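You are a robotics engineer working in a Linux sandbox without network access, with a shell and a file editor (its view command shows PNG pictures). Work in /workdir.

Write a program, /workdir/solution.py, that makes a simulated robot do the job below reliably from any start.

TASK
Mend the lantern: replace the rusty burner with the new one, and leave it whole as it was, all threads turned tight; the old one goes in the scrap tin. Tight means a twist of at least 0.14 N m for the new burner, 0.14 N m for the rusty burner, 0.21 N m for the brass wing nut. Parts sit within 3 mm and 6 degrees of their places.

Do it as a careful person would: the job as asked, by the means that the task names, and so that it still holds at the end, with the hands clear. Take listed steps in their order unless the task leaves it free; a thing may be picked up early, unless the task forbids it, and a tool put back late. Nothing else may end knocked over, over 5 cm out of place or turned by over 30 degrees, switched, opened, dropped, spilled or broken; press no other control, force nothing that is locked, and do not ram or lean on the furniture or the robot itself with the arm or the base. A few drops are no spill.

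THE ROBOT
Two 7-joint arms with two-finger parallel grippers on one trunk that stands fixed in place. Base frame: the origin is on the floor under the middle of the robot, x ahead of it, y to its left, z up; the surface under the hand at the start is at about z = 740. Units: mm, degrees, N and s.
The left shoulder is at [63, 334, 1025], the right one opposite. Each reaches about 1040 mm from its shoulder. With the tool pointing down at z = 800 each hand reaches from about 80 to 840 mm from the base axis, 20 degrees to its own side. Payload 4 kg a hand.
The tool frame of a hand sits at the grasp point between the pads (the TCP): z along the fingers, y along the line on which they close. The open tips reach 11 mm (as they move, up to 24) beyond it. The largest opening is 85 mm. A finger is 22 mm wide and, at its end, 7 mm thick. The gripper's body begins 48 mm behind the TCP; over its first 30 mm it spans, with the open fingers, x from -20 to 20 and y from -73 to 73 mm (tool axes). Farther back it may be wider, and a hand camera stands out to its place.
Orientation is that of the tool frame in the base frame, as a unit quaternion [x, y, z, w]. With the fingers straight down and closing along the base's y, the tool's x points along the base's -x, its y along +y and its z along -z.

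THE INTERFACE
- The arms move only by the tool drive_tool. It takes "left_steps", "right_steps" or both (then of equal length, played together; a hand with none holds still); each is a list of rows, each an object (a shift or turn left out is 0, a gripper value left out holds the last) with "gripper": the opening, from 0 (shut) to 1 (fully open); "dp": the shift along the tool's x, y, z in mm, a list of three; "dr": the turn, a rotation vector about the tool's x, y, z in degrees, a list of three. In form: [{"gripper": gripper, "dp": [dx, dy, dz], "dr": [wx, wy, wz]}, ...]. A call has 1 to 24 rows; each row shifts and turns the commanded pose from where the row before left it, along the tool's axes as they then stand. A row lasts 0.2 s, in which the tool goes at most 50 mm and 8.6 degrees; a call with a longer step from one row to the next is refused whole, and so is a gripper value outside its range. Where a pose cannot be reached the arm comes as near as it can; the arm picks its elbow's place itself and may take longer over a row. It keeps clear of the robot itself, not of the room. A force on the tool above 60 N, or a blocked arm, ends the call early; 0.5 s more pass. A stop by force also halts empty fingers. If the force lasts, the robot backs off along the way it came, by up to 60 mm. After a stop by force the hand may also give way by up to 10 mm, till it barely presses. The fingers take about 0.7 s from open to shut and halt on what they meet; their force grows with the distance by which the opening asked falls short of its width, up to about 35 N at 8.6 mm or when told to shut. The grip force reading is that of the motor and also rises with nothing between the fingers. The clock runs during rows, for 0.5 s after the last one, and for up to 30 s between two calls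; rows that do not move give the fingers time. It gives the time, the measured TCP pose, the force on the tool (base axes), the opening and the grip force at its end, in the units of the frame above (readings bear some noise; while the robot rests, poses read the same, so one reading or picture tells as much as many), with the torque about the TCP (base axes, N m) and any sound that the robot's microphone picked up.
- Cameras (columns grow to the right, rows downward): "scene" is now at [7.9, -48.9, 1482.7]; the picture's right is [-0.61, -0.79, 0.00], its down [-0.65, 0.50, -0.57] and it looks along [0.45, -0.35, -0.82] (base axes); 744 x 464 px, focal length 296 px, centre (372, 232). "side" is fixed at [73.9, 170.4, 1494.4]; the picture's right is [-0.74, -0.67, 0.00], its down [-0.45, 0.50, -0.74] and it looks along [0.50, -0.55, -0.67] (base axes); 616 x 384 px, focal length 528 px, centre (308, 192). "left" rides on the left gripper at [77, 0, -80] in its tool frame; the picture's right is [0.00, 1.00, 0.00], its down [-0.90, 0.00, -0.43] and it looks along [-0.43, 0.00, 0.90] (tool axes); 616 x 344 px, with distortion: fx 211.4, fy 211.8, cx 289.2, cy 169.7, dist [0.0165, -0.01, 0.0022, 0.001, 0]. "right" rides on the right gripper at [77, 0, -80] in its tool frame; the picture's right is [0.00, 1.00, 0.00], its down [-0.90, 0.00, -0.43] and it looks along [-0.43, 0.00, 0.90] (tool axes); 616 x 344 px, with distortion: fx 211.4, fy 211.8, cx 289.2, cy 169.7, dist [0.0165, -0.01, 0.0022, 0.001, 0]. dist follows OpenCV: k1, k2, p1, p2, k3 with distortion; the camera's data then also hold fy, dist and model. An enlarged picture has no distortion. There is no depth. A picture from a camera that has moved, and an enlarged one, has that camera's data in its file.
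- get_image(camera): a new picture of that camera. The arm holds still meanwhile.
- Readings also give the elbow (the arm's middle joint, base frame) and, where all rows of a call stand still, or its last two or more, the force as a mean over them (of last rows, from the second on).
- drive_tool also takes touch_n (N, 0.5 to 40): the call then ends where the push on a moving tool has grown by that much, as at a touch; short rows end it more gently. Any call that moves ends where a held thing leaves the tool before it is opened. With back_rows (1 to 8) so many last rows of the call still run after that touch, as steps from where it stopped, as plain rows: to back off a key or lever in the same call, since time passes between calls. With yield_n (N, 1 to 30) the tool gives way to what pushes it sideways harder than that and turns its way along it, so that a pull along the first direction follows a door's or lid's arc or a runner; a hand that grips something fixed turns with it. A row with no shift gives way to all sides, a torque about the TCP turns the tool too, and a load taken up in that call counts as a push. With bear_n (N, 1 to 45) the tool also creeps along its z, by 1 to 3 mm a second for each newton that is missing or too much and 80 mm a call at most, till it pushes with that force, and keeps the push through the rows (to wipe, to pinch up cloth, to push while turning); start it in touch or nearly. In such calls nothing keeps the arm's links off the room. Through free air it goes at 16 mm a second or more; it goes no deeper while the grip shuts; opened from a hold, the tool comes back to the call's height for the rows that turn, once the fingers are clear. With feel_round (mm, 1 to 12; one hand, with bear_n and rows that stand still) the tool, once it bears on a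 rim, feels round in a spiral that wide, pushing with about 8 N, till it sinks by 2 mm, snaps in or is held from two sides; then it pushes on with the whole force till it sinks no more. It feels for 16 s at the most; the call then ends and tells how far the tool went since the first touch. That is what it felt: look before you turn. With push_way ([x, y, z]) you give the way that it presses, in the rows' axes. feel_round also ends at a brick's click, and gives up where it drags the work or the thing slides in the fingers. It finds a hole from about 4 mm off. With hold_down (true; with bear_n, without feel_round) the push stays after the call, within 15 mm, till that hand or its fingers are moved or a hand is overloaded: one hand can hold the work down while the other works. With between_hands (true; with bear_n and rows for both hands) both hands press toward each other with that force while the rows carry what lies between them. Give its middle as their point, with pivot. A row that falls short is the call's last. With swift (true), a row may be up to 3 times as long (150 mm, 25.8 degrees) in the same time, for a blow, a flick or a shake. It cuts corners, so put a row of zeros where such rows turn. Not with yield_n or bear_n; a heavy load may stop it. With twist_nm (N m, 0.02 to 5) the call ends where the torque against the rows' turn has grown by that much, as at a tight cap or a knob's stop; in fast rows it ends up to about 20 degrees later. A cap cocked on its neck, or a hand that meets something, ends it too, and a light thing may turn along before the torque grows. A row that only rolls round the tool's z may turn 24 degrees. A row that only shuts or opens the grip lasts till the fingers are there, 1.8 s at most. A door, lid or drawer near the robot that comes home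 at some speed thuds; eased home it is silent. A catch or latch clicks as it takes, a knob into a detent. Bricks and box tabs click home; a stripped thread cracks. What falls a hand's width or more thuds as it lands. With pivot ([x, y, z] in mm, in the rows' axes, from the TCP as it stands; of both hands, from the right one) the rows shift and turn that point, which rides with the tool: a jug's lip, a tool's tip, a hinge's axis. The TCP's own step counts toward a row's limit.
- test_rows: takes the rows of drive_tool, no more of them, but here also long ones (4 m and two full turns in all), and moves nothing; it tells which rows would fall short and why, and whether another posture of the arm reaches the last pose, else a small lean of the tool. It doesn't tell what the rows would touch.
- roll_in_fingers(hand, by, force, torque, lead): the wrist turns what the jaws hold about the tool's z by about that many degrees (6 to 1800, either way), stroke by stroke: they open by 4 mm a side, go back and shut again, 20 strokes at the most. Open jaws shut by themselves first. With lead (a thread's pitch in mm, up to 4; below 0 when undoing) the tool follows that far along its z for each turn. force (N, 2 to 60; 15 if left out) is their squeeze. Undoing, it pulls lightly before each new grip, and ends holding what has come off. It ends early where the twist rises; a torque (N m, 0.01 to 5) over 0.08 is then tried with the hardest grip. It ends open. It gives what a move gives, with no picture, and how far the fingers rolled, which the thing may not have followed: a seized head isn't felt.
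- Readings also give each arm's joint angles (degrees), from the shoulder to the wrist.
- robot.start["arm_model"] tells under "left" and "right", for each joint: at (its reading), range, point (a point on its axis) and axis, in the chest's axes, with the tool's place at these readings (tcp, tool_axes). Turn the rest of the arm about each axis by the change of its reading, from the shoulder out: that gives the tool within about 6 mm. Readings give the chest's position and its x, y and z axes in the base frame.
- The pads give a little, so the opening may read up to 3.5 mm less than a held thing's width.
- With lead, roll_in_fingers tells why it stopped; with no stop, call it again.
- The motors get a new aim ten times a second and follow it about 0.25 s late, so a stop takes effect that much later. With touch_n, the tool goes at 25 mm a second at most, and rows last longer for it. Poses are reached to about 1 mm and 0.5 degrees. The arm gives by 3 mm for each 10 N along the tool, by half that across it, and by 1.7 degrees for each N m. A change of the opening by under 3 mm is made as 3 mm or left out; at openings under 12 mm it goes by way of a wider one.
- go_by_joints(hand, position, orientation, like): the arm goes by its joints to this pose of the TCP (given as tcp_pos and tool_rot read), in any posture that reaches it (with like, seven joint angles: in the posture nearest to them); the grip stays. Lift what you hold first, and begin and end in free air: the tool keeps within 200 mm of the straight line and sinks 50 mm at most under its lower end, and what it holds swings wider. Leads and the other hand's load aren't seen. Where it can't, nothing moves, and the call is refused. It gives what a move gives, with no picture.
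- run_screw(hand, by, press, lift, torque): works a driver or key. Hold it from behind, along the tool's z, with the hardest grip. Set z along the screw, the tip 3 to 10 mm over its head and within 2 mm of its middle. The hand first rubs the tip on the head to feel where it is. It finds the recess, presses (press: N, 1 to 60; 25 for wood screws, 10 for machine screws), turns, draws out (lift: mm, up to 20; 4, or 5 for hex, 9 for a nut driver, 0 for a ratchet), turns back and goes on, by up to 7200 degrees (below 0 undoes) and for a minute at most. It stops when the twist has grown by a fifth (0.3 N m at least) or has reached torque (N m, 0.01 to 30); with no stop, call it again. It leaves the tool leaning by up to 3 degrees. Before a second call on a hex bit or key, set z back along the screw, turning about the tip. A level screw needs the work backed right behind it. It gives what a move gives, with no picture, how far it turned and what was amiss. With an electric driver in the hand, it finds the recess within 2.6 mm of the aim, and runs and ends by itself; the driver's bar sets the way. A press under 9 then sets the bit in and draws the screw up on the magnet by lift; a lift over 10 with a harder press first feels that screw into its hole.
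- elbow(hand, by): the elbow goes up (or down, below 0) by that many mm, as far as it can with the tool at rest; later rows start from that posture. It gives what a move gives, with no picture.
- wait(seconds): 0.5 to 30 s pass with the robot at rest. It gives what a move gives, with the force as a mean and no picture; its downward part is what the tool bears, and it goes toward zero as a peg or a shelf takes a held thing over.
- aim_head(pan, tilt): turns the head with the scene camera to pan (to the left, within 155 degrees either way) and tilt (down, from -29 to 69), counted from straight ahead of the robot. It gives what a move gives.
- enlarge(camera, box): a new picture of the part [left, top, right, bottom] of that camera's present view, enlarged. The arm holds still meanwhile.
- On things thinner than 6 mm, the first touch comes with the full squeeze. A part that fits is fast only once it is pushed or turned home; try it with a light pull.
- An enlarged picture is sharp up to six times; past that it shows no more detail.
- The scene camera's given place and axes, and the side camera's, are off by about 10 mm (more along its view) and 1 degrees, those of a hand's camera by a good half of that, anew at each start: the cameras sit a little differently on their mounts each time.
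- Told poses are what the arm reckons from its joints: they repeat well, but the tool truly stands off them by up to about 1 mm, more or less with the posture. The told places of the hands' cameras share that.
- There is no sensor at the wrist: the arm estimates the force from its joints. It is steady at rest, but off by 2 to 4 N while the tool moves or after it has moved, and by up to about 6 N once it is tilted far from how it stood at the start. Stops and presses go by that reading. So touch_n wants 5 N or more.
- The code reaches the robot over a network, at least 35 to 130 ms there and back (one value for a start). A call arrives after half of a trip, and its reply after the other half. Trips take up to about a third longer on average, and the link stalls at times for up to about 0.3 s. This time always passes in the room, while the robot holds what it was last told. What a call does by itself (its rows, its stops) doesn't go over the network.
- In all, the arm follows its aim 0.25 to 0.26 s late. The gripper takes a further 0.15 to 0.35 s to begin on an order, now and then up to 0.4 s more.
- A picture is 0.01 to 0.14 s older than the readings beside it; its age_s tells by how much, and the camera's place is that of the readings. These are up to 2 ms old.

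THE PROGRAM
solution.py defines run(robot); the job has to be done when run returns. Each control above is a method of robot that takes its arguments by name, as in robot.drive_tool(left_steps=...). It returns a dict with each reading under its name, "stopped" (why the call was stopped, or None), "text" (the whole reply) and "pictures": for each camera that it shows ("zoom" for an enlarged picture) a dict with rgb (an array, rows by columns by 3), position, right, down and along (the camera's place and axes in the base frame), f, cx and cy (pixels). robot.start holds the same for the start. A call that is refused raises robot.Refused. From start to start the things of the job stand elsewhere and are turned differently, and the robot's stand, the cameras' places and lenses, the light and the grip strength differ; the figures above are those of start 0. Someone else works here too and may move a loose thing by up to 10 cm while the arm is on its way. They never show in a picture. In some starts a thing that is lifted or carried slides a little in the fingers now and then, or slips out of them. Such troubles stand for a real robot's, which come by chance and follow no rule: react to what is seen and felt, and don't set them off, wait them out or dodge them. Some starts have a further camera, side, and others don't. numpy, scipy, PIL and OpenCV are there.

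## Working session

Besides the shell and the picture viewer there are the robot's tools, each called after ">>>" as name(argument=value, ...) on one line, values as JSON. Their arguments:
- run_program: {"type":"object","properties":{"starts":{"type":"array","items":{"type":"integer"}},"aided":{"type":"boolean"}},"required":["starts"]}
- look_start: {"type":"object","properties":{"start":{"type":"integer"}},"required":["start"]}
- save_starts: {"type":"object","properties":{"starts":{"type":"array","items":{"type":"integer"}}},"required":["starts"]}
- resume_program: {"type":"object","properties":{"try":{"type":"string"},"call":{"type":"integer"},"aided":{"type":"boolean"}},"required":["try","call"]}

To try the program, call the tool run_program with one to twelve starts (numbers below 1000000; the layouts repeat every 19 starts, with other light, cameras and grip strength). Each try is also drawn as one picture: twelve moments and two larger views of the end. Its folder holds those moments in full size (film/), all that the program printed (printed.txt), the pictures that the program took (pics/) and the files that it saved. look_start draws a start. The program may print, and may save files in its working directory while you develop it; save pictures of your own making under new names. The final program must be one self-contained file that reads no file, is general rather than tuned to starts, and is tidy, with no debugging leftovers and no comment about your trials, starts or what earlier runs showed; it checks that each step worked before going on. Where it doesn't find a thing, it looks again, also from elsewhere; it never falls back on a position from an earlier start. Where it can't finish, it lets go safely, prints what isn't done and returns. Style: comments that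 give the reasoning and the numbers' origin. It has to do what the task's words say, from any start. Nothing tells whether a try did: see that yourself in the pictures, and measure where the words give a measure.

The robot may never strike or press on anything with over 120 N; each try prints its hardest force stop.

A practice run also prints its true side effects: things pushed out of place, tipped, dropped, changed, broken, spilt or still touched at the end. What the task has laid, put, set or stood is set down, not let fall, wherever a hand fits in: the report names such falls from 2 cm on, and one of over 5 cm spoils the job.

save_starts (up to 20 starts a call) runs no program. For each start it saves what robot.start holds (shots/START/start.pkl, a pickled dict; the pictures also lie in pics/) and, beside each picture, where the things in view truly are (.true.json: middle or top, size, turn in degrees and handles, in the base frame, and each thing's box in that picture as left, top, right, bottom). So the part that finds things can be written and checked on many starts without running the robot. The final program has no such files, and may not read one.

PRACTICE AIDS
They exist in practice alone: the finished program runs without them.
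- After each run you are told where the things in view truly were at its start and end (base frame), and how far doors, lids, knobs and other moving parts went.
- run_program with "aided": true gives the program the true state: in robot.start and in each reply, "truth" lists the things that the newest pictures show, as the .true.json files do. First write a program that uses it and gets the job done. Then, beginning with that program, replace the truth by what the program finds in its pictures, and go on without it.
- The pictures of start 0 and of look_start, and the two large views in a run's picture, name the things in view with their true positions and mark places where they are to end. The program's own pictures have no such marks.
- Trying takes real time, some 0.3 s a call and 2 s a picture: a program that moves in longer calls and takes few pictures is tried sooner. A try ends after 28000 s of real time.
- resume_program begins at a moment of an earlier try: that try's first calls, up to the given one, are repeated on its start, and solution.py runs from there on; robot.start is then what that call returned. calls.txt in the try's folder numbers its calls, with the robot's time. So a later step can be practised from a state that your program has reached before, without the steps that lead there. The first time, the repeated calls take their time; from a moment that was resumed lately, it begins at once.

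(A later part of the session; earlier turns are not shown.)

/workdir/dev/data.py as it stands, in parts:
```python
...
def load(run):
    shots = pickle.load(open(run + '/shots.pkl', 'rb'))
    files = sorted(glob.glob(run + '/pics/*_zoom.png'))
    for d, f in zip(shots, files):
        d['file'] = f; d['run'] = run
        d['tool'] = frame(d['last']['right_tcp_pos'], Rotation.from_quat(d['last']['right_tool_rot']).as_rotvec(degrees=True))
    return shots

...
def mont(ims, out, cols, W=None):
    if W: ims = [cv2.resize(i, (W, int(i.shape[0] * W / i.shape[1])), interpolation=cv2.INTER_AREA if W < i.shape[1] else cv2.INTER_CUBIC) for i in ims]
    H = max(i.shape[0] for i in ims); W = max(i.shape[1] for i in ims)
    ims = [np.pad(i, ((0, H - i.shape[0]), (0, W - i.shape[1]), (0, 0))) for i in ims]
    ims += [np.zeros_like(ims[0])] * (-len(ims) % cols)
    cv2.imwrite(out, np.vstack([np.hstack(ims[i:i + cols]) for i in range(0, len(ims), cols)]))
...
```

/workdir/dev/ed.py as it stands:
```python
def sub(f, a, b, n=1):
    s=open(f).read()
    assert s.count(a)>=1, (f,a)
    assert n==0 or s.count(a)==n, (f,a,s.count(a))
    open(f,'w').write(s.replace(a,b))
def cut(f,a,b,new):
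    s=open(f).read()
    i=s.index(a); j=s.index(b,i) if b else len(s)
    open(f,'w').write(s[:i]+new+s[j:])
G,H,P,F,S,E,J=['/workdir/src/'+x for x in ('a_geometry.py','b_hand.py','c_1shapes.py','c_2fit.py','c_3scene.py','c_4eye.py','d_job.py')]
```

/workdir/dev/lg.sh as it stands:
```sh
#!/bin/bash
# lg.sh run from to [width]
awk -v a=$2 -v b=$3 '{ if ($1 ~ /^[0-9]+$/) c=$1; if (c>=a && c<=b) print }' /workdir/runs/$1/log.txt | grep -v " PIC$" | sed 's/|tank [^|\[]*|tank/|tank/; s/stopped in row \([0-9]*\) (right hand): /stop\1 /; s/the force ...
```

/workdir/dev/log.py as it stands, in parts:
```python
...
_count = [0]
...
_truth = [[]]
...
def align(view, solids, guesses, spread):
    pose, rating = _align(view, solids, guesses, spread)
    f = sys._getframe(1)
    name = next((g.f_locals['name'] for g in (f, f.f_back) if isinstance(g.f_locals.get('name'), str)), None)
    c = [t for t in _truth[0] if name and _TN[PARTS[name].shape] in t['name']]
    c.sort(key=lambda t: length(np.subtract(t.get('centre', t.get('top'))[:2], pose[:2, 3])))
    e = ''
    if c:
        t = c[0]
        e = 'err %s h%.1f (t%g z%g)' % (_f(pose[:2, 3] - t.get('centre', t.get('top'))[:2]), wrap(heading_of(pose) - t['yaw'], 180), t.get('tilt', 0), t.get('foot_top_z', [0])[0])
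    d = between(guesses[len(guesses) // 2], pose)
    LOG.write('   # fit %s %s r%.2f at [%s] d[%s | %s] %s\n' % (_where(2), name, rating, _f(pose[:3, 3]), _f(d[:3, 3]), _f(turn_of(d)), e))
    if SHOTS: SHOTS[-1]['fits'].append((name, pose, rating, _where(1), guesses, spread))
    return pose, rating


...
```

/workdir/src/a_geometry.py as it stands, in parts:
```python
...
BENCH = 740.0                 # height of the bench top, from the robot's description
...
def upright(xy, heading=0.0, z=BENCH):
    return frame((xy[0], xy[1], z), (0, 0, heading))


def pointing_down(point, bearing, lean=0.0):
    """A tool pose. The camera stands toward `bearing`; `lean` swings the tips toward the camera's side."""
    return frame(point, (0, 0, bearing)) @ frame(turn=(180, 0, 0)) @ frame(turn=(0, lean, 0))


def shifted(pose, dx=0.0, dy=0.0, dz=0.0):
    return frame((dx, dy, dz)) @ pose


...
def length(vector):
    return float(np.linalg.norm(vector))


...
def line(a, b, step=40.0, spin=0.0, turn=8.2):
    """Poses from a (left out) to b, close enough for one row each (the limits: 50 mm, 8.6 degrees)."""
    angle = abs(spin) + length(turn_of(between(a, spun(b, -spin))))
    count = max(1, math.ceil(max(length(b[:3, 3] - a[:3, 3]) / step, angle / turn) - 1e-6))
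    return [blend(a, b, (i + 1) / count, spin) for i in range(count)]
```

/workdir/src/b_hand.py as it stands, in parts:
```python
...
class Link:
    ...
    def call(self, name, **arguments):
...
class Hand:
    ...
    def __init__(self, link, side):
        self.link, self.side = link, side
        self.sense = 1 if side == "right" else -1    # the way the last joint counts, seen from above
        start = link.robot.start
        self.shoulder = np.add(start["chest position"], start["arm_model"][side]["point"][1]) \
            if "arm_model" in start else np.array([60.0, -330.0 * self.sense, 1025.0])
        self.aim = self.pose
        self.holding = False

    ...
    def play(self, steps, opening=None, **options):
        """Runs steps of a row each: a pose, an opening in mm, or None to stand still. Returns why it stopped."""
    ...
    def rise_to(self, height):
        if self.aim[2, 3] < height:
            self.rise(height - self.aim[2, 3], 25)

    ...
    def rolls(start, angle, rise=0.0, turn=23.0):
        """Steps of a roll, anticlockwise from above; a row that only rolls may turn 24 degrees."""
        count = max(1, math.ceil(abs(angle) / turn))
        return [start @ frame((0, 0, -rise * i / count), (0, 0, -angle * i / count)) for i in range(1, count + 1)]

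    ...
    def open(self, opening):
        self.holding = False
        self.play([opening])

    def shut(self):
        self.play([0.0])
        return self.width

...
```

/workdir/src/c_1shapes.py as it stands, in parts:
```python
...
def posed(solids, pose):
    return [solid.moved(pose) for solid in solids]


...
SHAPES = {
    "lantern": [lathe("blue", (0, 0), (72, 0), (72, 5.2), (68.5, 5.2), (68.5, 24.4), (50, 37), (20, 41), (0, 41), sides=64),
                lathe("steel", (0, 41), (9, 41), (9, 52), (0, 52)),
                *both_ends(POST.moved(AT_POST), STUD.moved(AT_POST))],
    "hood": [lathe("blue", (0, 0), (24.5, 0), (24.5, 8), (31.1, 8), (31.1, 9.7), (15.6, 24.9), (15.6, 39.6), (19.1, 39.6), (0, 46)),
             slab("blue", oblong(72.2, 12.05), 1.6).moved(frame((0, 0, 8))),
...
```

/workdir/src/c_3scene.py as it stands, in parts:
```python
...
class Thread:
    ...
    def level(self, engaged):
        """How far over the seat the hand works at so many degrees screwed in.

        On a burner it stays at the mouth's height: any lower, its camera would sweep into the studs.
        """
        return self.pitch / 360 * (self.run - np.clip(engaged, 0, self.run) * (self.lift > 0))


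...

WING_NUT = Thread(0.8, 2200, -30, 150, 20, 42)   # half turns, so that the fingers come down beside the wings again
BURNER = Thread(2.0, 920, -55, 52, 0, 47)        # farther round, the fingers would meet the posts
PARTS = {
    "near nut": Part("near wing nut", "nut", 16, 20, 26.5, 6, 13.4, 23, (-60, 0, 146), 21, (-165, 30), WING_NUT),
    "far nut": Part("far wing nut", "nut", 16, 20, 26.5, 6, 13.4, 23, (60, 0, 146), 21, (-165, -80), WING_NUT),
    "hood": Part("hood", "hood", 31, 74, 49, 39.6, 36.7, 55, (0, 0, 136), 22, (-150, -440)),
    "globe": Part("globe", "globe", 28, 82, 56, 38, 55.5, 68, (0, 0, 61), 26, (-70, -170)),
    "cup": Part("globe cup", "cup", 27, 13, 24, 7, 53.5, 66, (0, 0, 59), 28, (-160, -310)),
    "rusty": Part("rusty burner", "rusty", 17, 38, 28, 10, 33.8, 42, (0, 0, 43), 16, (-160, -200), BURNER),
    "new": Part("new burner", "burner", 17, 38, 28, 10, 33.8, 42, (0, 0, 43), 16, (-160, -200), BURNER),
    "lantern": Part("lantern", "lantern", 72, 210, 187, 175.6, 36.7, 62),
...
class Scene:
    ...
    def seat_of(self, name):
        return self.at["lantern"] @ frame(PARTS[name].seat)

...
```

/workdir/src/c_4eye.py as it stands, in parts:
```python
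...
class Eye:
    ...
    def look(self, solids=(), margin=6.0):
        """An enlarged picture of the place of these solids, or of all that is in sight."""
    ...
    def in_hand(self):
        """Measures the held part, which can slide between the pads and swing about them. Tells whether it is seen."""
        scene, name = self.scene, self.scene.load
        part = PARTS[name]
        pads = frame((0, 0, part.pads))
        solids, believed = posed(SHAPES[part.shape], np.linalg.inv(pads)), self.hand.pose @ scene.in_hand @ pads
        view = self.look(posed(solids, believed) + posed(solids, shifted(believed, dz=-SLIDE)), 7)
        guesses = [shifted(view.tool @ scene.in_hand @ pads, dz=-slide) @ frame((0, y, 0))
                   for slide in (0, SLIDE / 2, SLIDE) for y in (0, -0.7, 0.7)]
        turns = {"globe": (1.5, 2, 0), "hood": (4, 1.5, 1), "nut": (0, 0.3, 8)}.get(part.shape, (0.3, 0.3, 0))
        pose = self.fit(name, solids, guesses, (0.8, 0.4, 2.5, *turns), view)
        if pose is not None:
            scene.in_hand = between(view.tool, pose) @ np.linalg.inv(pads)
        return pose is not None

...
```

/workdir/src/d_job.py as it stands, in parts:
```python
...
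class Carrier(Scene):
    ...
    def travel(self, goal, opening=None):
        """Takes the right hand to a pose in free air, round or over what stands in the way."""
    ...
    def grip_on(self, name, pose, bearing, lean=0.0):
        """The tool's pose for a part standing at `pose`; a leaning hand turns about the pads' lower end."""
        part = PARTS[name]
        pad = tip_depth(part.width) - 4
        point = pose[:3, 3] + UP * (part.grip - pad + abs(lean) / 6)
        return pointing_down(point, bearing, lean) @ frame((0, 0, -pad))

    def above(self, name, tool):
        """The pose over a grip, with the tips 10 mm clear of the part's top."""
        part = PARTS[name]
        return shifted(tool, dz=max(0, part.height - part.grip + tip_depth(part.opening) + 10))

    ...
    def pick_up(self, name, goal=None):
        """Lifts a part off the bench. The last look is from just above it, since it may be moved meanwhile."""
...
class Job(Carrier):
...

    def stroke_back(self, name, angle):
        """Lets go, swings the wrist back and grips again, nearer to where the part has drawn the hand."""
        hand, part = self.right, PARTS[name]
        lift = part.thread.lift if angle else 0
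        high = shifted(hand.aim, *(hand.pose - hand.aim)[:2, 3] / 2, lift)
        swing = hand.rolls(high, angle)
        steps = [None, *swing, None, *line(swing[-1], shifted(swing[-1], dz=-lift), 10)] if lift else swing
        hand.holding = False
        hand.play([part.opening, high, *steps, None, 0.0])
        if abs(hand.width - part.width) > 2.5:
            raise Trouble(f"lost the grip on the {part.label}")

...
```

```bash
cd /workdir; python - <<'E'
import sys; sys.path.insert(0,'dev')
from ed import *
sub(S,'56, 38, 55.5, 68','56, 36, 55.9, 68')
sub(E,'''{"globe": (1.5, 2, 0), "hood": (4, 1.5, 1)''','''{"hood": (4, 1.5, 1)''')
import pickle,glob
s=pickle.load(open(sorted(glob.glob('shots/*/start.pkl'))[0],'rb'))
m=s['arm_model']['right']
for k,v in m.items(): print(k,v)
E
dev/lg.sh 038_start2 462 474 170
```

```text
at [-19.01, -1.38, -2.34, 87.06, -0.07, 94.26, -163.33]
range [[-175.0, 175.0], [-126.0, 126.0], [-175.0, 175.0], [2.0, 145.0], [-175.0, 175.0], [-117.0, 117.0], [-175.0, 175.0]]
point [[60.0, -330.0, -128.4], [58.3, -335.1, 0.0], [51.4, -339.5, 210.3], [48.4, -331.7, 420.6], [249.4, -385.2, 436.3], [350.6, -415.3, 444.3], [350.8, -415.2, 276.8]]
axis [[0.0, 0.0, 1.0], [0.3257, 0.9455, 0.0], [0.0227, -0.0078, -0.9997], [0.2868, 0.958, -0.001], [-0.9553, 0.2859, -0.0753], [0.2867, 0.958, 0.0002], [-0.001, 0.0001, 1.0]]
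slides [False, False, False, False, False, False, False]
tcp [351.0, -415.2, 134.8]
tool_axes [[-1.0, -0.0001, -0.001], [-0.0001, 1.0, -0.0001], [0.001, -0.0001, -1.0]]
462 t972 refit/screw_home/turn R8 [599.5 -167.2 910.9] b-48 F[1 -2 0] Tz0.03 w12.7 J74,-29 e1250 L34 |nut 599 -167 898 y-25 t0 |tank 543 -148 820 y-19 t0 
463 t978 refit/screw_home/stroke_back R16 [599.2 -167.0 911.1] b132 F[1 0 1] Tz0.10 w12.7 J-60,85 e1276 L33 |nut 600 -167 898 y-25 t0 |tank 543 -148 820 y-19 t0 
464 t980 refit/screw_home/turn R8 [600.0 -167.8 910.8] b-48 F[0 -2 1] Tz0.21 w12.7 J75,-28 e1244 L33 |nut 600 -167 898 y154 t0 |tank 543 -148 820 y-19 t0 
465 t986 refit/screw_home/stroke_back R16 [600.1 -167.7 910.9] b132 F[2 -0 1] Tz-0.21 w12.7 J-58,86 e1280 L33 |nut 600 -167 898 y154 t0 |tank 543 -148 820 y-19 t0 
466 t990 refit/screw_home/turn R8 [599.5 -167.1 910.8] b-48 F[-3 -0 0] Tz0.12 w12.7 J77,-28 e1238 L33 |nut 600 -167 897 y-26 t0 |tank 543 -148 820 y-19 t0 
467 t996 refit/screw_home/stroke_back R16 [599.2 -166.9 910.6] b132 F[-2 -0 3] Tz0.05 w12.7 J-56,87 e1285 L33 |nut 600 -167 897 y-26 t0 |tank 543 -148 820 y-19 t0 
468 t999 refit/screw_home/turn R8 [600.0 -167.9 910.8] b-48 F[-2 -3 -0] Tz0.06 w12.7 J79,-27 e1231 L33 |nut 600 -167 897 y154 t0 |tank 543 -148 820 y-19 t0 
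469 t1005 refit/screw_home/stroke_back R16 [599.6 -167.5 910.6] b132 F[-1 1 3] Tz0.06 w12.7 J-54,88 e1288 L33 |nut 600 -167 897 y155 t0 |tank 543 -148 820 y-18 t0 
470 t1009 refit/screw_home/turn R8 [599.8 -167.9 910.6] b-48 F[-1 2 4] Tz0.00 w12.7 J80,-26 e1227 L33 |nut 600 -167 896 y-26 t0 |tank 543 -148 820 y-18 t0 
471 t1014 refit/screw_home/stroke_back R16 [602.5 -168.3 930.0] b132 F[-1 1 5] Tz-0.19 w0.0 J-53,90 e1300 L31 |nut 606 -163 897 y22 t0 |tank 548 -148 820 y-14 t0 ['stop16
   # TROUBLE refit/screw_home/stroke_back: ('lost the grip on the far wing nut',)
472 t1016 recover/let_go/open R1 [603.0 -168.3 929.6] b132 F[-2 0 3] Tz-0.01 w22.8 J-53,90 e1301 L32 |nut 606 -163 897 y22 t0 |tank 548 -148 820 y-14 t0 
473 t1017 recover/clear_of R3 [602.7 -167.8 956.5] b132 F[-1 0 0] Tz-0.08 w22.8 J-53,91 e1309 L32 |nut 606 -163 897 y22 t0 |tank 548 -148 820 y-14 t0 
474 t1019 recover/go_over/lift_elbow Relbow [602.2 -167.6 955.7] b132 F[0 -0 2] Tz0.05 w22.8 J-10,111 e1353 L32 |nut 606 -163 897 y22 t0 |tank 548 -148 820 y-14 t0 
```

```bash
cd /workdir; grep -E "^(471) " runs/038_start2/log.txt; dev/lg.sh 038_start2 440 461 160 | grep -v stroke_back;  grep -n "^471\|^ *471" -A3 runs/038_start2/calls.txt | cut -c1-600 | head
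```

```text
471 t1014 refit/screw_home/stroke_back R16 [602.5 -168.3 930.0] b132 F[-1 1 5] Tz-0.19 w0.0 J-53,90 e1300 L31 |nut 606 -163 897 y22 t0 |tank 548 -148 820 y-14 t0 ['stopped in row 16 (right hand): the held thing left the tool; the commanded pose is now the measured']
440 t902 pick_up/close_on R1 [370.4 -219.4 792.8] b-15 F[-1 1 2] Tz0.03 w31.2 J0,-33 e1392 L32 |nut 370 -220 750 y-15 t0 |tank 542 -148 820 y-19 t0 
441 t903 pick_up/close_on R6 [369.9 -220.0 765.0] b-15 F[-1 1 1] Tz0.01 w31.2 J0,-33 e1374 L32 |nut 370 -220 750 y-15 t0 |tank 542 -148 820 y-19 t0 
442 t905 pick_up/close_on/shut R1 [369.9 -219.8 765.6] b-15 F[-2 1 1] Tz-0.01 w14.0 J0,-33 e1375 L32 |nut 370 -220 750 y-15 t0 |tank 542 -148 820 y-19 t0 
443 t906 pick_up R4 [370.2 -220.1 782.1] b-15 F[-0 -0 1] Tz-0.12 w14.0 J0,-33 e1385 L32 |nut 370 -220 766 y-15 t0 |tank 542 -148 820 y-19 t0 
444 t911 refit/put_on/travel R23 [598.5 -165.3 943.1] b132 F[-1 2 0] Tz0.18 w12.7 J-40,96 e1325 L32 |nut 598 -165 928 y108 t0 |tank 542 -148 820 y-19 t0 
   # fit put_on/in_hand far nut r0.51 at [598.3 -165.5 924.1] d[0.3 0.9 6.6 | 0.0 0.0 -24.0] err 0.3 -0.5 h-0.3 (t0 z918)
   # fit put_on/seat lantern r0.55 at [542.7 -147.7 740.0] d[0.3 0.3 -0.0 | -0.0 0.0 0.1] err 0.7 0.3 h0.6 (t0 z740)
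   # fit put_on/seat lantern r0.40 at [599.7 -167.8 886.0] d[0.4 -1.1 0.0 | 0.0 0.0 0.0] err 57.7 -19.8 h0.6 (t0 z740)
448 t914 refit/put_on R4 [600.2 -168.2 932.2] b132 F[-1 1 0] Tz-0.08 w12.7 J-40,97 e1322 L32 |nut 600 -168 919 y109 t0 |tank 542 -148 820 y-19 t0 
449 t917 refit/put_on R11 [599.7 -167.3 914.0] b132 F[-2 2 1] Tz-0.06 w12.7 J-39,96 e1316 L34 |nut 600 -167 901 y110 t0 |tank 543 -148 820 y-19 t0 ['stop11 touc
450 t921 refit/screw_home/turn R8 [599.5 -167.2 913.7] b-48 F[-1 1 0] Tz0.03 w12.7 J61,-35 e1285 L34 |nut 600 -167 900 y-70 t0 |tank 543 -148 820 y-19 t0 
452 t929 refit/screw_home/turn R8 [599.6 -167.9 913.3] b-48 F[1 -1 -0] Tz0.04 w12.7 J64,-34 e1279 L33 |nut 600 -167 900 y153 t0 |tank 543 -148 820 y-19 t0 
454 t937 refit/screw_home/turn R8 [599.4 -167.7 912.9] b-48 F[-2 -2 0] Tz0.09 w12.7 J66,-33 e1274 L33 |nut 600 -167 900 y-26 t0 |tank 543 -148 820 y-19 t0 
456 t946 refit/screw_home/turn R8 [599.5 -167.5 912.5] b-48 F[0 -1 0] Tz0.04 w12.7 J68,-32 e1268 L34 |nut 600 -167 899 y154 t0 |tank 543 -148 820 y-19 t0 
458 t955 refit/screw_home/turn R8 [599.3 -167.4 912.6] b-48 F[2 -1 3] Tz0.06 w12.7 J69,-30 e1263 L33 |nut 599 -167 899 y-25 t0 |tank 543 -148 820 y-19 t0 
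460 t964 refit/screw_home/turn R8 [599.7 -167.5 911.4] b-48 F[0 -1 2] Tz0.08 w12.7 J72,-30 e1256 L33 |nut 599 -167 899 y154 t0 |tank 543 -148 820 y-19 t0 
471:471 1014.4 s drive_tool
472-472 1015.8 s drive_tool
473-473 1017.0 s drive_tool
474-474 1019.3 s elbow
```

```bash
cd /workdir; python - <<'E'
import sys; sys.path.insert(0,'dev')
from ed import *
cut(J,'    def stroke_back(self','        if abs(hand.width - part.width) > 2.5:','''    def stroke_back(self, name, angle):
        """Lets go, swings the wrist back and grips again, nearer to where the part has drawn the hand."""
        hand, part = self.right, PARTS[name]
        lift = part.thread.lift if angle else 0
        high = shifted(hand.aim, *(hand.pose - hand.aim)[:2, 3] / 2)
        high[2, 3] = self.seat_of(name)[2, 3] + part.thread.level(self.engaged[name]) + part.grip + lift
        swing = hand.rolls(high, angle)
        steps = [None, *swing, None, *line(swing[-1], shifted(swing[-1], dz=-lift), 12)] if lift else swing
        hand.holding = False
        hand.play([part.opening, high, *steps, None, 0.0])
''')
sub(S,'Thread(0.8, 2200, -30, 150, 20, 42)','Thread(0.8, 2200, -30, 150, 23, 42)')
E
cat > tmp/c.py <<'E'
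rng = np.random.default_rng(1)
def where(tn, near):
    self.eye.look()
    c = [t for t in _truth[0] if tn in t['name'] and 'centre' in t]
    c.sort(key=lambda t: length(np.subtract(t['centre'][:2], near)))
    return c[0]
def close(name, t):
    pose = upright(t['centre'])
    self.travel(shifted(self.above(name, self.grip_on(name, pose, -15)), dz=20), 85)
    self.eye.look(posed(SHAPES[PARTS[name].shape], pose), 25)
    print(name, t['centre'], t['yaw'], t['tilt'], t['foot_top_z'], 'call', _count[0])
print(self.right.link.call('test_rows', right_steps=[{'dp': [0, 0, -50]}]))
print(self.right.link.call('test_rows', right_steps=[{'dp': [900, 0, -50]}]))
E
grep -n "PIC" dev/log.py | head -2; python - <<'E'
import pickle
s=pickle.load(open('/workdir/runs/038_start9/shots.pkl','rb'))
d=[x for x in s if 'search/on_bench' in x['where']][0]
print(d['call'],[t for t in d['truth'] if 'nut' in t['name']])
E
python - <<'E'
import sys; sys.path.insert(0,'/workdir/dev')
from data import *
s=load('runs/038_start9')
ims=[cv2.imread(d['file']) for d in s if d['call'] in (363,392)]
mont(ims,'tmp/o.png',2,600)
E
```

```text
49:        LOG.write('%d %s PIC\n' % (_count[0], where))
392 [{'name': 'brass wing nut', 'centre': [369.0, -220.0, 750.0], 'size': [31.0, 14.0, 20.0], 'yaw': 164.0, 'tilt': 0, 'foot_top_z': [740.0, 760.0]}, {'name': 'brass wing nut', 'centre': [452.0, -102.0, 750.0], 'size': [31.0, 14.0, 20.0], 'yaw': 26.0, 'tilt': 180, 'foot_top_z': [740.0, 760.0]}]
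```

View /workdir/tmp/o.png

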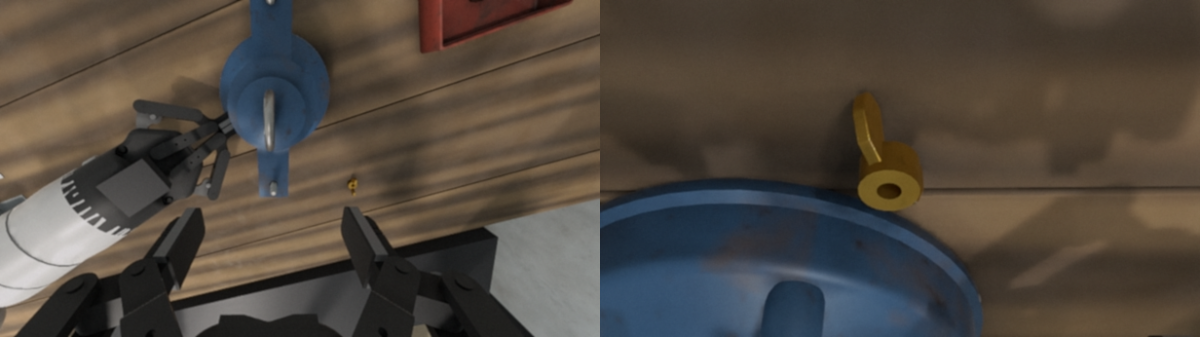

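```bash
cd /workdir; cat > tmp/c.py <<'E'
rng = np.random.default_rng(1)
def where(tn, near):
    self.eye.look()
    c = [t for t in _truth[0] if tn in t['name'] and 'centre' in t]
    c.sort(key=lambda t: length(np.subtract(t['centre'][:2], near)))
    return c[0]
def close(name, t):
    pose = upright(t['centre'])
    self.travel(shifted(self.above(name, self.grip_on(name, pose, -15)), dz=20), 85)
    self.eye.look(posed(SHAPES[PARTS[name].shape], pose), 25)
    print(name, t['centre'], t['yaw'], t['tilt'], t['foot_top_z'], 'call', _count[0])
r = self.right.link.call('test_rows', right_steps=[{'dp': [0, 0, -50]}]); print({k: v for k, v in r.items() if k != 'truth'})
r = self.right.link.call('test_rows', right_steps=[{'dp': [900, 0, -50]}]); print({k: v for k, v in r.items() if k != 'truth'})
spot = np.array([500., -330.])
for name, tn, n in (('far nut', 'wing nut', 8), ('new', 'new burner', 2), ('hood', 'hood', 1)):
    self.pick_up(name)
    for i in range(n):
        hand.rise_to(BENCH + 80)
        self.load = None
        self.travel(pointing_down((*spot, BENCH + (75 if name != 'hood' else 85)), -15 if name != 'hood' else -105, rng.uniform(-30, 30) if tn == 'wing nut' and i else 55))
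        hand.open(70)
        hand.rise_to(BENCH + 160)
        t = where(tn, spot)
        close(name, t)
        if i < n - 1:
            hand.open(55)
            self.travel(pointing_down((*t['centre'][:2], BENCH + 24.5), rng.uniform(-60, 30)))
            hand.shut()
    self.at[name] = upright(t['centre'])
    spot += (-30, -100)
E
python dev/mk.py real runs/038_start8 165 tmp/c.py
```

```text
(no output)
```

>>> resume_program(try="038_start8", call=165, aided=true)

```text
start 8: the program ran to its end; ended at 425 s after 15 calls; force stops 0; side effects: lantern tank is still touched; lantern nut1 is still touched; picture: runs/040_start8/film.png
truly, at the start (base frame, mm): lantern tank middle [516.0, -273.0, 820.0], turned -72.0 degrees; globe cup middle [516.0, -273.0, 805.0], turned -72.0 degrees; glass globe middle [516.0, -273.0, 842.0], turned -72.0 degrees; lantern hood middle [516.0, -273.0, 913.0], turned -72.0 degrees; new burner middle [676.0, -110.0, 759.0], turned 75.0 degrees; brass wing nut middle [497.0, -216.0, 896.0], turned -72.0 degrees; brass wing nut middle [535.0, -330.0, 896.0], turned -72.0 degrees; rusty burner middle [516.0, -273.0, 802.0], turned -72.0 degrees; scrap tin top [625.0, -450.0, 744.0], turned -90.0 degrees
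truly, at the end (base frame, mm): lantern tank middle [542.0, -142.0, 820.0], turned -15.0 degrees; globe cup middle [542.0, -142.0, 805.0], turned -15.0 degrees; glass globe middle [542.0, -142.0, 842.0], turned -15.0 degrees; lantern hood middle [390.0, -580.0, 777.0], turned -15.0 degrees; new burner middle [380.0, -340.0, 759.0], turned 75.0 degrees; brass wing nut middle [370.0, -110.0, 750.0], turned -45.0 degrees; brass wing nut middle [491.0, -312.0, 846.0], turned -15.0 degrees; rusty burner middle [542.0, -142.0, 802.0], turned -15.0 degrees; scrap tin top [625.0, -450.0, 744.0], turned -90.0 degrees; scrap tin middle [625.0, -450.0, 757.0], turned -90.0 degrees; fork bracket middle [560.0, 292.0, 802.0], turned -90.0 degrees; lantern leaflet middle [849.0, -538.0, 873.0], turned -84.0 degrees
{'stopped': None, 'text': 'every row is in reach', 'every row is in reach': '', 'pictures': {}}
{'stopped': None, 'text': 'right hand would fall short: row 1 (row 1: joint 4 at its end (1 is at the shoulder); short by 579.0 mm and 0.0 degrees; no clear posture reaches the last pose from here)', 'right hand would fall short': 'row 1 (row 1: joint 4 at its end (1 is at the shoulder); short by 579.0 mm and 0.0 degrees; no clear posture reaches the last pose from here)', 'pictures': {}}
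! 180 the right hand does not get to its place
EXC Trouble('the right hand does not get to its place') at call 180
```

```bash
cd /workdir; dev/lg.sh 040_start8 172 181 330 | head -20
```

```text
172 t411 pick_up/close_on R1 [370.7 -220.7 793.0] b-16 F[1 0 0] Tz-0.08 w31.3 J-13,-51 e1389 L31 |nut 370 -220 750 y-15 t0 |tank 542 -142 820 y-15 t0 
173 t412 pick_up/close_on R6 [369.4 -221.2 766.6] b-16 F[0 -0 -2] Tz-0.10 w31.3 J-10,-53 e1373 L31 |nut 370 -220 750 y-15 t0 |tank 542 -142 820 y-15 t0 
174 t414 pick_up/close_on/shut R1 [370.1 -221.4 766.9] b-16 F[0 -1 -1] Tz-0.07 w14.0 J-10,-53 e1373 L31 |nut 370 -221 750 y-15 t1 |tank 542 -142 820 y-15 t0 
175 t415 pick_up R4 [370.2 -221.2 782.6] b-16 F[0 0 -2] Tz-0.01 w14.0 J-12,-52 e1383 L31 |nut 370 -221 766 y-15 t1 |tank 542 -142 820 y-15 t0 
176 t416 rise_to R2 [370.4 -220.6 820.7] b-16 F[-0 1 -1] Tz-0.04 w14.0 J-15,-49 e1403 L31 |nut 370 -221 804 y-15 t1 |tank 542 -142 820 y-15 t0 
177 t422 travel R11 [473.5 -306.7 865.2] b-15 F[1 -1 -1] Tz-0.05 w14.0 J-86,-133 e1203 L31 |nut 484 -310 852 y-15 t43 |tank 542 -142 820 y-15 t0 
178 t423 travel/arrive R5 [475.8 -307.2 863.1] b-15 F[0 -1 -2] Tz-0.01 w14.0 J-86,-133 e1193 L31 |nut 487 -310 850 y-15 t43 |tank 542 -142 820 y-15 t0 
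179 t424 travel/arrive R4 [478.3 -307.6 861.0] b-15 F[-0 -0 -1] Tz-0.04 w14.0 J-86,-133 e1185 L31 |nut 489 -311 848 y-15 t44 |tank 542 -142 820 y-15 t0 
180 t425 travel/arrive R4 [479.9 -308.4 859.3] b-15 F[-0 -1 -1] Tz0.02 w14.0 J-86,-133 e1176 L31 |nut 491 -312 846 y-15 t44 |tank 542 -142 820 y-15 t0 
   # TROUBLE travel/arrive: ('the right hand does not get to its place',)
Traceback (most recent call last):
  File "solution.py", line 1719, in run
    _run(robot)
    ~~~~^^^^^^^
  File "solution.py", line 1605, in run
    self.travel(pointing_down((*spot, BENCH + (75 if name != 'hood' else 85)), -15 if name != 'hood' else -105, rng.uniform(-30, 30) if tn == 'wing nut' and i else 55))
    ~~~~~~~~~~~^^^^^^^^^^^^^^^^^^^^^^^^^^^^^^^^^^^^^^^^^^^^^^^^^^^^^^^^^^^^^^^^^^^^^^^^^^^^^^^^^^^^^^^^^^^^^^^^^^^^^^^^^^^^^^^^^^^^^^^^^^^^^^^^^^^^^^^^^^^^^^^^^^^^^^^^^
  File "solution.py", line 982, in travel
    hand.arrive(goal)
    ~~~~~~~~~~~^^^^^^
```

```bash
cd /workdir && wc -l src/*.py && cat dev/mk.py && cat src/a_geometry.py src/b_hand.py
```

```text
  113 src/a_geometry.py
  178 src/b_hand.py
   82 src/c_1shapes.py
  172 src/c_2fit.py
  141 src/c_3scene.py
  230 src/c_4eye.py
  655 src/d_job.py
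 1571 total
"""mk.py real|final [try call codefile]"""
import sys,pickle,base64,zlib,glob
mode=sys.argv[1]
R=lambda f:open('/workdir/'+f).read()
s=''.join(open(f).read() for f in sorted(glob.glob('/workdir/src/*.py')))
if len(sys.argv)>2:
    shots=[d for d in pickle.load(open('/workdir/'+sys.argv[2]+'/shots.pkl','rb')) if d['call']<=int(sys.argv[3])]
    d=shots[-1]; st={k:d.get(k) for k in ('at','fitted','load','in_hand','hold','mount','more')}
    st['more']['eye.clear']=st['more']['eye.clear'].round().astype('int16')
    s+='''

import pickle, base64, zlib
def run(robot):
    st = pickle.loads(zlib.decompress(base64.b64decode(%r)))
    lens = dict(st['more'].pop('eye.lens'), rgb=np.zeros(st['more'].pop('size'), np.uint8))
    robot.start.setdefault('pictures', {})['right'] = lens
    self = Job(robot)
    self.at, self.fitted, self.load, self.in_hand, self.hold = st['at'], st['fitted'], st['load'], st['in_hand'], st['hold']
    self.eye.mount = st['mount']
    for k, v in st['more'].items(): setattr(self.eye if k.startswith('eye.') else self, k.split('.')[-1], v)
    self.right.holding = self.load is not None
    _count[0] = %d
    hand = self.right
''' % (base64.b64encode(zlib.compress(pickle.dumps(st))).decode(),int(sys.argv[3]))+''.join('    '+l+'\n' for l in open(sys.argv[4]).read().split('\n'))
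if mode!='final': s+=R('dev/log.py')
open('/workdir/solution.py','w').write(s)
compile(s,'solution.py','exec')
import contextlib
import copy
import functools
import math
from dataclasses import dataclass

import cv2
import numpy as np
from scipy import ndimage
from scipy.spatial.transform import Rotation

BENCH = 740.0                 # height of the bench top, from the robot's description
UP = np.array([0.0, 0.0, 1.0])


class Stuck(Exception):
    """The job can't go on; the message says why."""


class Trouble(Stuck):
    """A step did not work, but may at another try."""


# ---------------------------------------------------------------- poses (4 x 4 matrices; mm, degrees)

def frame(origin=(0, 0, 0), turn=(0, 0, 0)):
    """A pose from a position and a rotation vector."""
    pose = np.eye(4)
    pose[:3, :3] = Rotation.from_rotvec(turn, degrees=True).as_matrix()
    pose[:3, 3] = origin
    return pose


def upright(xy, heading=0.0, z=BENCH):
    return frame((xy[0], xy[1], z), (0, 0, heading))


def pointing_down(point, bearing, lean=0.0):
    """A tool pose. The camera stands toward `bearing`; `lean` swings the tips toward the camera's side."""
    return frame(point, (0, 0, bearing)) @ frame(turn=(180, 0, 0)) @ frame(turn=(0, lean, 0))


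def shifted(pose, dx=0.0, dy=0.0, dz=0.0):
    return frame((dx, dy, dz)) @ pose


def spun(pose, angle):
    """The pose turned about the vertical through its own origin."""
    turned = frame(turn=(0, 0, angle)) @ pose
    turned[:3, 3] = pose[:3, 3]
    return turned


def apply(pose, points):
    return np.asarray(points, float) @ pose[:3, :3].T + pose[:3, 3]


def between(a, b):
    """Pose b in the axes of pose a."""
    return np.linalg.solve(a, b)


def turn_of(pose):
    return Rotation.from_matrix(pose[:3, :3]).as_rotvec(degrees=True)


def azimuth(vector):
    return math.degrees(math.atan2(vector[1], vector[0]))


def heading_of(pose):
    return azimuth(pose[:3, 0])


def tilt_of(pose):
    return math.degrees(math.acos(np.clip(pose[2, 2], -1, 1)))


def toward(angle):
    return np.array([math.cos(math.radians(angle)), math.sin(math.radians(angle))])


def wrap(angle, period=360.0):
    return (angle + period / 2) % period - period / 2


def facing(pose, heading):
    """The pose, or the same turned by half a turn, whichever is nearer to this heading."""
    return spun(pose, 180 * round((heading - heading_of(pose)) / 180))


def length(vector):
    return float(np.linalg.norm(vector))


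def apart(a, b):
    """Level distance between the origins of two poses."""
    return length(a[:2, 3] - b[:2, 3])


def blend(a, b, share, spin=0.0):
    """The pose `share` of the way from a to b; `spin` says which way round the vertical it goes."""
    rest = turn_of(between(a, spun(b, -spin)))
    pose = spun(a @ frame(turn=share * rest), share * spin)
    pose[:3, 3] = a[:3, 3] + share * (b[:3, 3] - a[:3, 3])
    return pose


def line(a, b, step=40.0, spin=0.0, turn=8.2):
    """Poses from a (left out) to b, close enough for one row each (the limits: 50 mm, 8.6 degrees)."""
    angle = abs(spin) + length(turn_of(between(a, spun(b, -spin))))
    count = max(1, math.ceil(max(length(b[:3, 3] - a[:3, 3]) / step, angle / turn) - 1e-6))
    return [blend(a, b, (i + 1) / count, spin) for i in range(count)]


# ---------------------------------------------------------------- the arms

class Link:
    """The robot, with its newest readings kept."""

    def __init__(self, robot):
        self.robot = robot
        self.last = robot.start

    def call(self, name, **arguments):
        try:
            reply = getattr(self.robot, name)(**arguments)
        except self.robot.Refused as refusal:
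            raise Trouble(f"{name} was refused ({refusal})") from refusal
        if "right_tcp_pos" in reply:
            self.last = reply
        return reply


def tip_depth(opening):
    """How far the finger tips reach beyond the TCP: they swing forward as they close."""
    return float(np.interp(opening, [21, 42, 59, 85], [23.7, 22, 19, 11]))


def hand_points(opening):
    """Points on the outside of the gripper, in the tool's axes, for keeping it clear of things."""
    half, tip = opening / 2, tip_depth(opening)
    finger = [(11, half, tip), (11, half + 7, tip), (11, half + 13, tip - 7), (11, half + 13, tip - 22),
              (13, half + 22, tip - 36), (14, half + 31, tip - 50), (14, 0.6 * half + 45, tip - 72),
              (14, 0.3 * half + 57, -76)]
    points = [(x * sx, y * sy, z) for x, y, z in finger for sx in (-1, 0, 1) for sy in (-1, 1)]
    points += [(x, y, -48) for x in (-20, 0, 20) for y in (-20, 0, 20)]                  # palm
    points += [(x, y, -85) for x in (-54, -42, -30, 48, 64, 82, 99) for y in (-16, 0, 16)]  # box and camera
    points += [(*(45 * toward(a)), -110) for a in range(0, 360, 20)]                     # wrist
    return np.array(points, float)


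class Hand:
    """One arm. Rows count from the pose last commanded, so that pose is kept here as `aim`."""

    WRIST = 309.5             # from the TCP back to the wrist's middle, by the arm model
    REACH = (270.0, 712.0)    # shoulder to wrist: the links are 420 and 314 long, with the elbow not quite straight

    def __init__(self, link, side):
        self.link, self.side = link, side
        self.sense = 1 if side == "right" else -1    # the way the last joint counts, seen from above
        start = link.robot.start
        self.shoulder = np.add(start["chest position"], start["arm_model"][side]["point"][1]) \
            if "arm_model" in start else np.array([60.0, -330.0 * self.sense, 1025.0])
        self.aim = self.pose
        self.holding = False

    def read(self, name):
        return self.link.last[f"{self.side}_{name}"]

    @property
    def pose(self):
        return frame(self.read("tcp_pos"), Rotation.from_quat(self.read("tool_rot")).as_rotvec(degrees=True))

    @property
    def width(self):
        return self.read("width")

    def outward(self, pose):
        """The direction from the shoulder to the wrist."""
        return azimuth(pose[:3, 3] - self.WRIST * pose[:3, 2] - self.shoulder)

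    def wrist_angle(self, pose):
        """The last joint's angle with the elbow up: 0 when the camera stands away from the shoulder."""
        return wrap(heading_of(pose) - self.outward(pose))

    def reaches(self, pose):
        """The last joint ends at 175 degrees, and the elbow's drift takes up to 25 of them."""
        stretch = length(pose[:3, 3] - self.WRIST * pose[:3, 2] - self.shoulder)
        return self.REACH[0] < stretch < self.REACH[1] and abs(self.wrist_angle(pose)) <= 150

    def spin_to(self, goal):
        """The turn about the vertical to the goal's bearing that keeps the last joint off its end stop."""
        joint = self.sense * self.read("joint angles")[6]
        now = joint + wrap(self.wrist_angle(self.aim) - joint)
        return self.wrist_angle(goal) - now + wrap(self.outward(goal) - self.outward(self.aim))

    def play(self, steps, opening=None, **options):
        """Runs steps of a row each: a pose, an opening in mm, or None to stand still. Returns why it stopped."""
        for first in range(0, len(steps), 24):
            rows, aims = [], [self.aim]
            for step in steps[first:first + 24]:
                if step is None:
                    rows.append({})
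                elif np.isscalar(step):
                    rows.append({"gripper": step / 85})
                else:                                # rounded as the robot rounds them, so that `aim` stays true
                    change = between(aims[-1], step)
                    shift, turn = change[:3, 3].round(1), turn_of(change).round(2)
                    rows.append({"dp": shift.tolist(), "dr": turn.tolist()})
                    aims.append(aims[-1] @ frame(shift, turn))
            if opening is not None and first == 0:
                rows[0]["gripper"] = opening / 85
            stopped = self.link.call("drive_tool", **{f"{self.side}_steps": rows}, **options)["stopped"]
            self.aim = self.reached(aims) if stopped else aims[-1]
            if "bear_n" in options:
                self.aim = self.pose
            if self.holding and (self.width < 1.5 or "left the tool" in str(stopped)):
                self.holding = False
                raise Trouble("the part slipped out of the fingers")
            if stopped:
                return stopped
        return None

    def reached(self, aims):
        """After a stop the commanded pose lies on the planned path, where the tool got to."""
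        pose = self.pose

        def miss(aim):
            change = between(aim, pose)
            return math.hypot(length(change[:3, 3]), 2 * length(turn_of(change)))

        path = [blend(a, b, share) for a, b in zip(aims, aims[1:]) for share in np.linspace(0, 1, 13)]
        best = min(path, key=miss, default=aims[0])
        return best if miss(best) < 3.5 else pose

    def move(self, goal, step=40.0, spin=0.0, **options):
        return self.play(line(self.aim, goal, step, spin), **options)

    def rise(self, height, step=20.0, **options):
        return self.move(shifted(self.aim, dz=height), step, **options)

    def rise_to(self, height):
        if self.aim[2, 3] < height:
            self.rise(height - self.aim[2, 3], 25)

    def arrive(self, goal):
        """Ends a move through free air: makes up for any drift between `aim` and the tool."""
        for _ in range(3):
            change = between(goal, self.pose)
            if length(change[:3, 3]) < 2 and length(turn_of(change)) < 0.8:
                break
            self.aim = self.pose
            self.move(goal, 15)
        if length(between(goal, self.pose)[:3, 3]) > 6:
            raise Trouble(f"the {self.side} hand does not get to its place")
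        self.trim()

    def trim(self):
        """In free air: draws `aim` to the tool. Poses scatter by about 1 mm, so less than that counts by half."""
        off = (self.pose - self.aim)[:2, 3]
        self.aim = shifted(self.aim, *(off if length(off) > 1 else off / 2))

    @staticmethod
    def rolls(start, angle, rise=0.0, turn=23.0):
        """Steps of a roll, anticlockwise from above; a row that only rolls may turn 24 degrees."""
        count = max(1, math.ceil(abs(angle) / turn))
        return [start @ frame((0, 0, -rise * i / count), (0, 0, -angle * i / count)) for i in range(1, count + 1)]

    def roll(self, angle, rise=0.0, turn=23.0, **options):
        return self.play(self.rolls(self.aim, angle, rise, turn), **options)

    def open(self, opening):
        self.holding = False
        self.play([opening])

    def shut(self):
        self.play([0.0])
        return self.width

    def unfold(self, goal):
        """Goes to a pose in the plain posture, elbow up. From some others the first joint runs into its stop."""
        like = [self.sense * self.outward(goal), 20, 0, 80, 0, 80, self.sense * self.wrist_angle(goal)]
        self.link.call("go_by_joints", hand=self.side, position=goal[:3, 3].tolist(), like=like,
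                       orientation=Rotation.from_matrix(goal[:3, :3]).as_quat().tolist())
        self.aim = goal
        self.arrive(goal)

    def lift_elbow(self):
        """Rolling makes the elbow wander sideways and down, toward the other arm or the bench."""
        self.link.call("elbow", hand=self.side, by=200)
```

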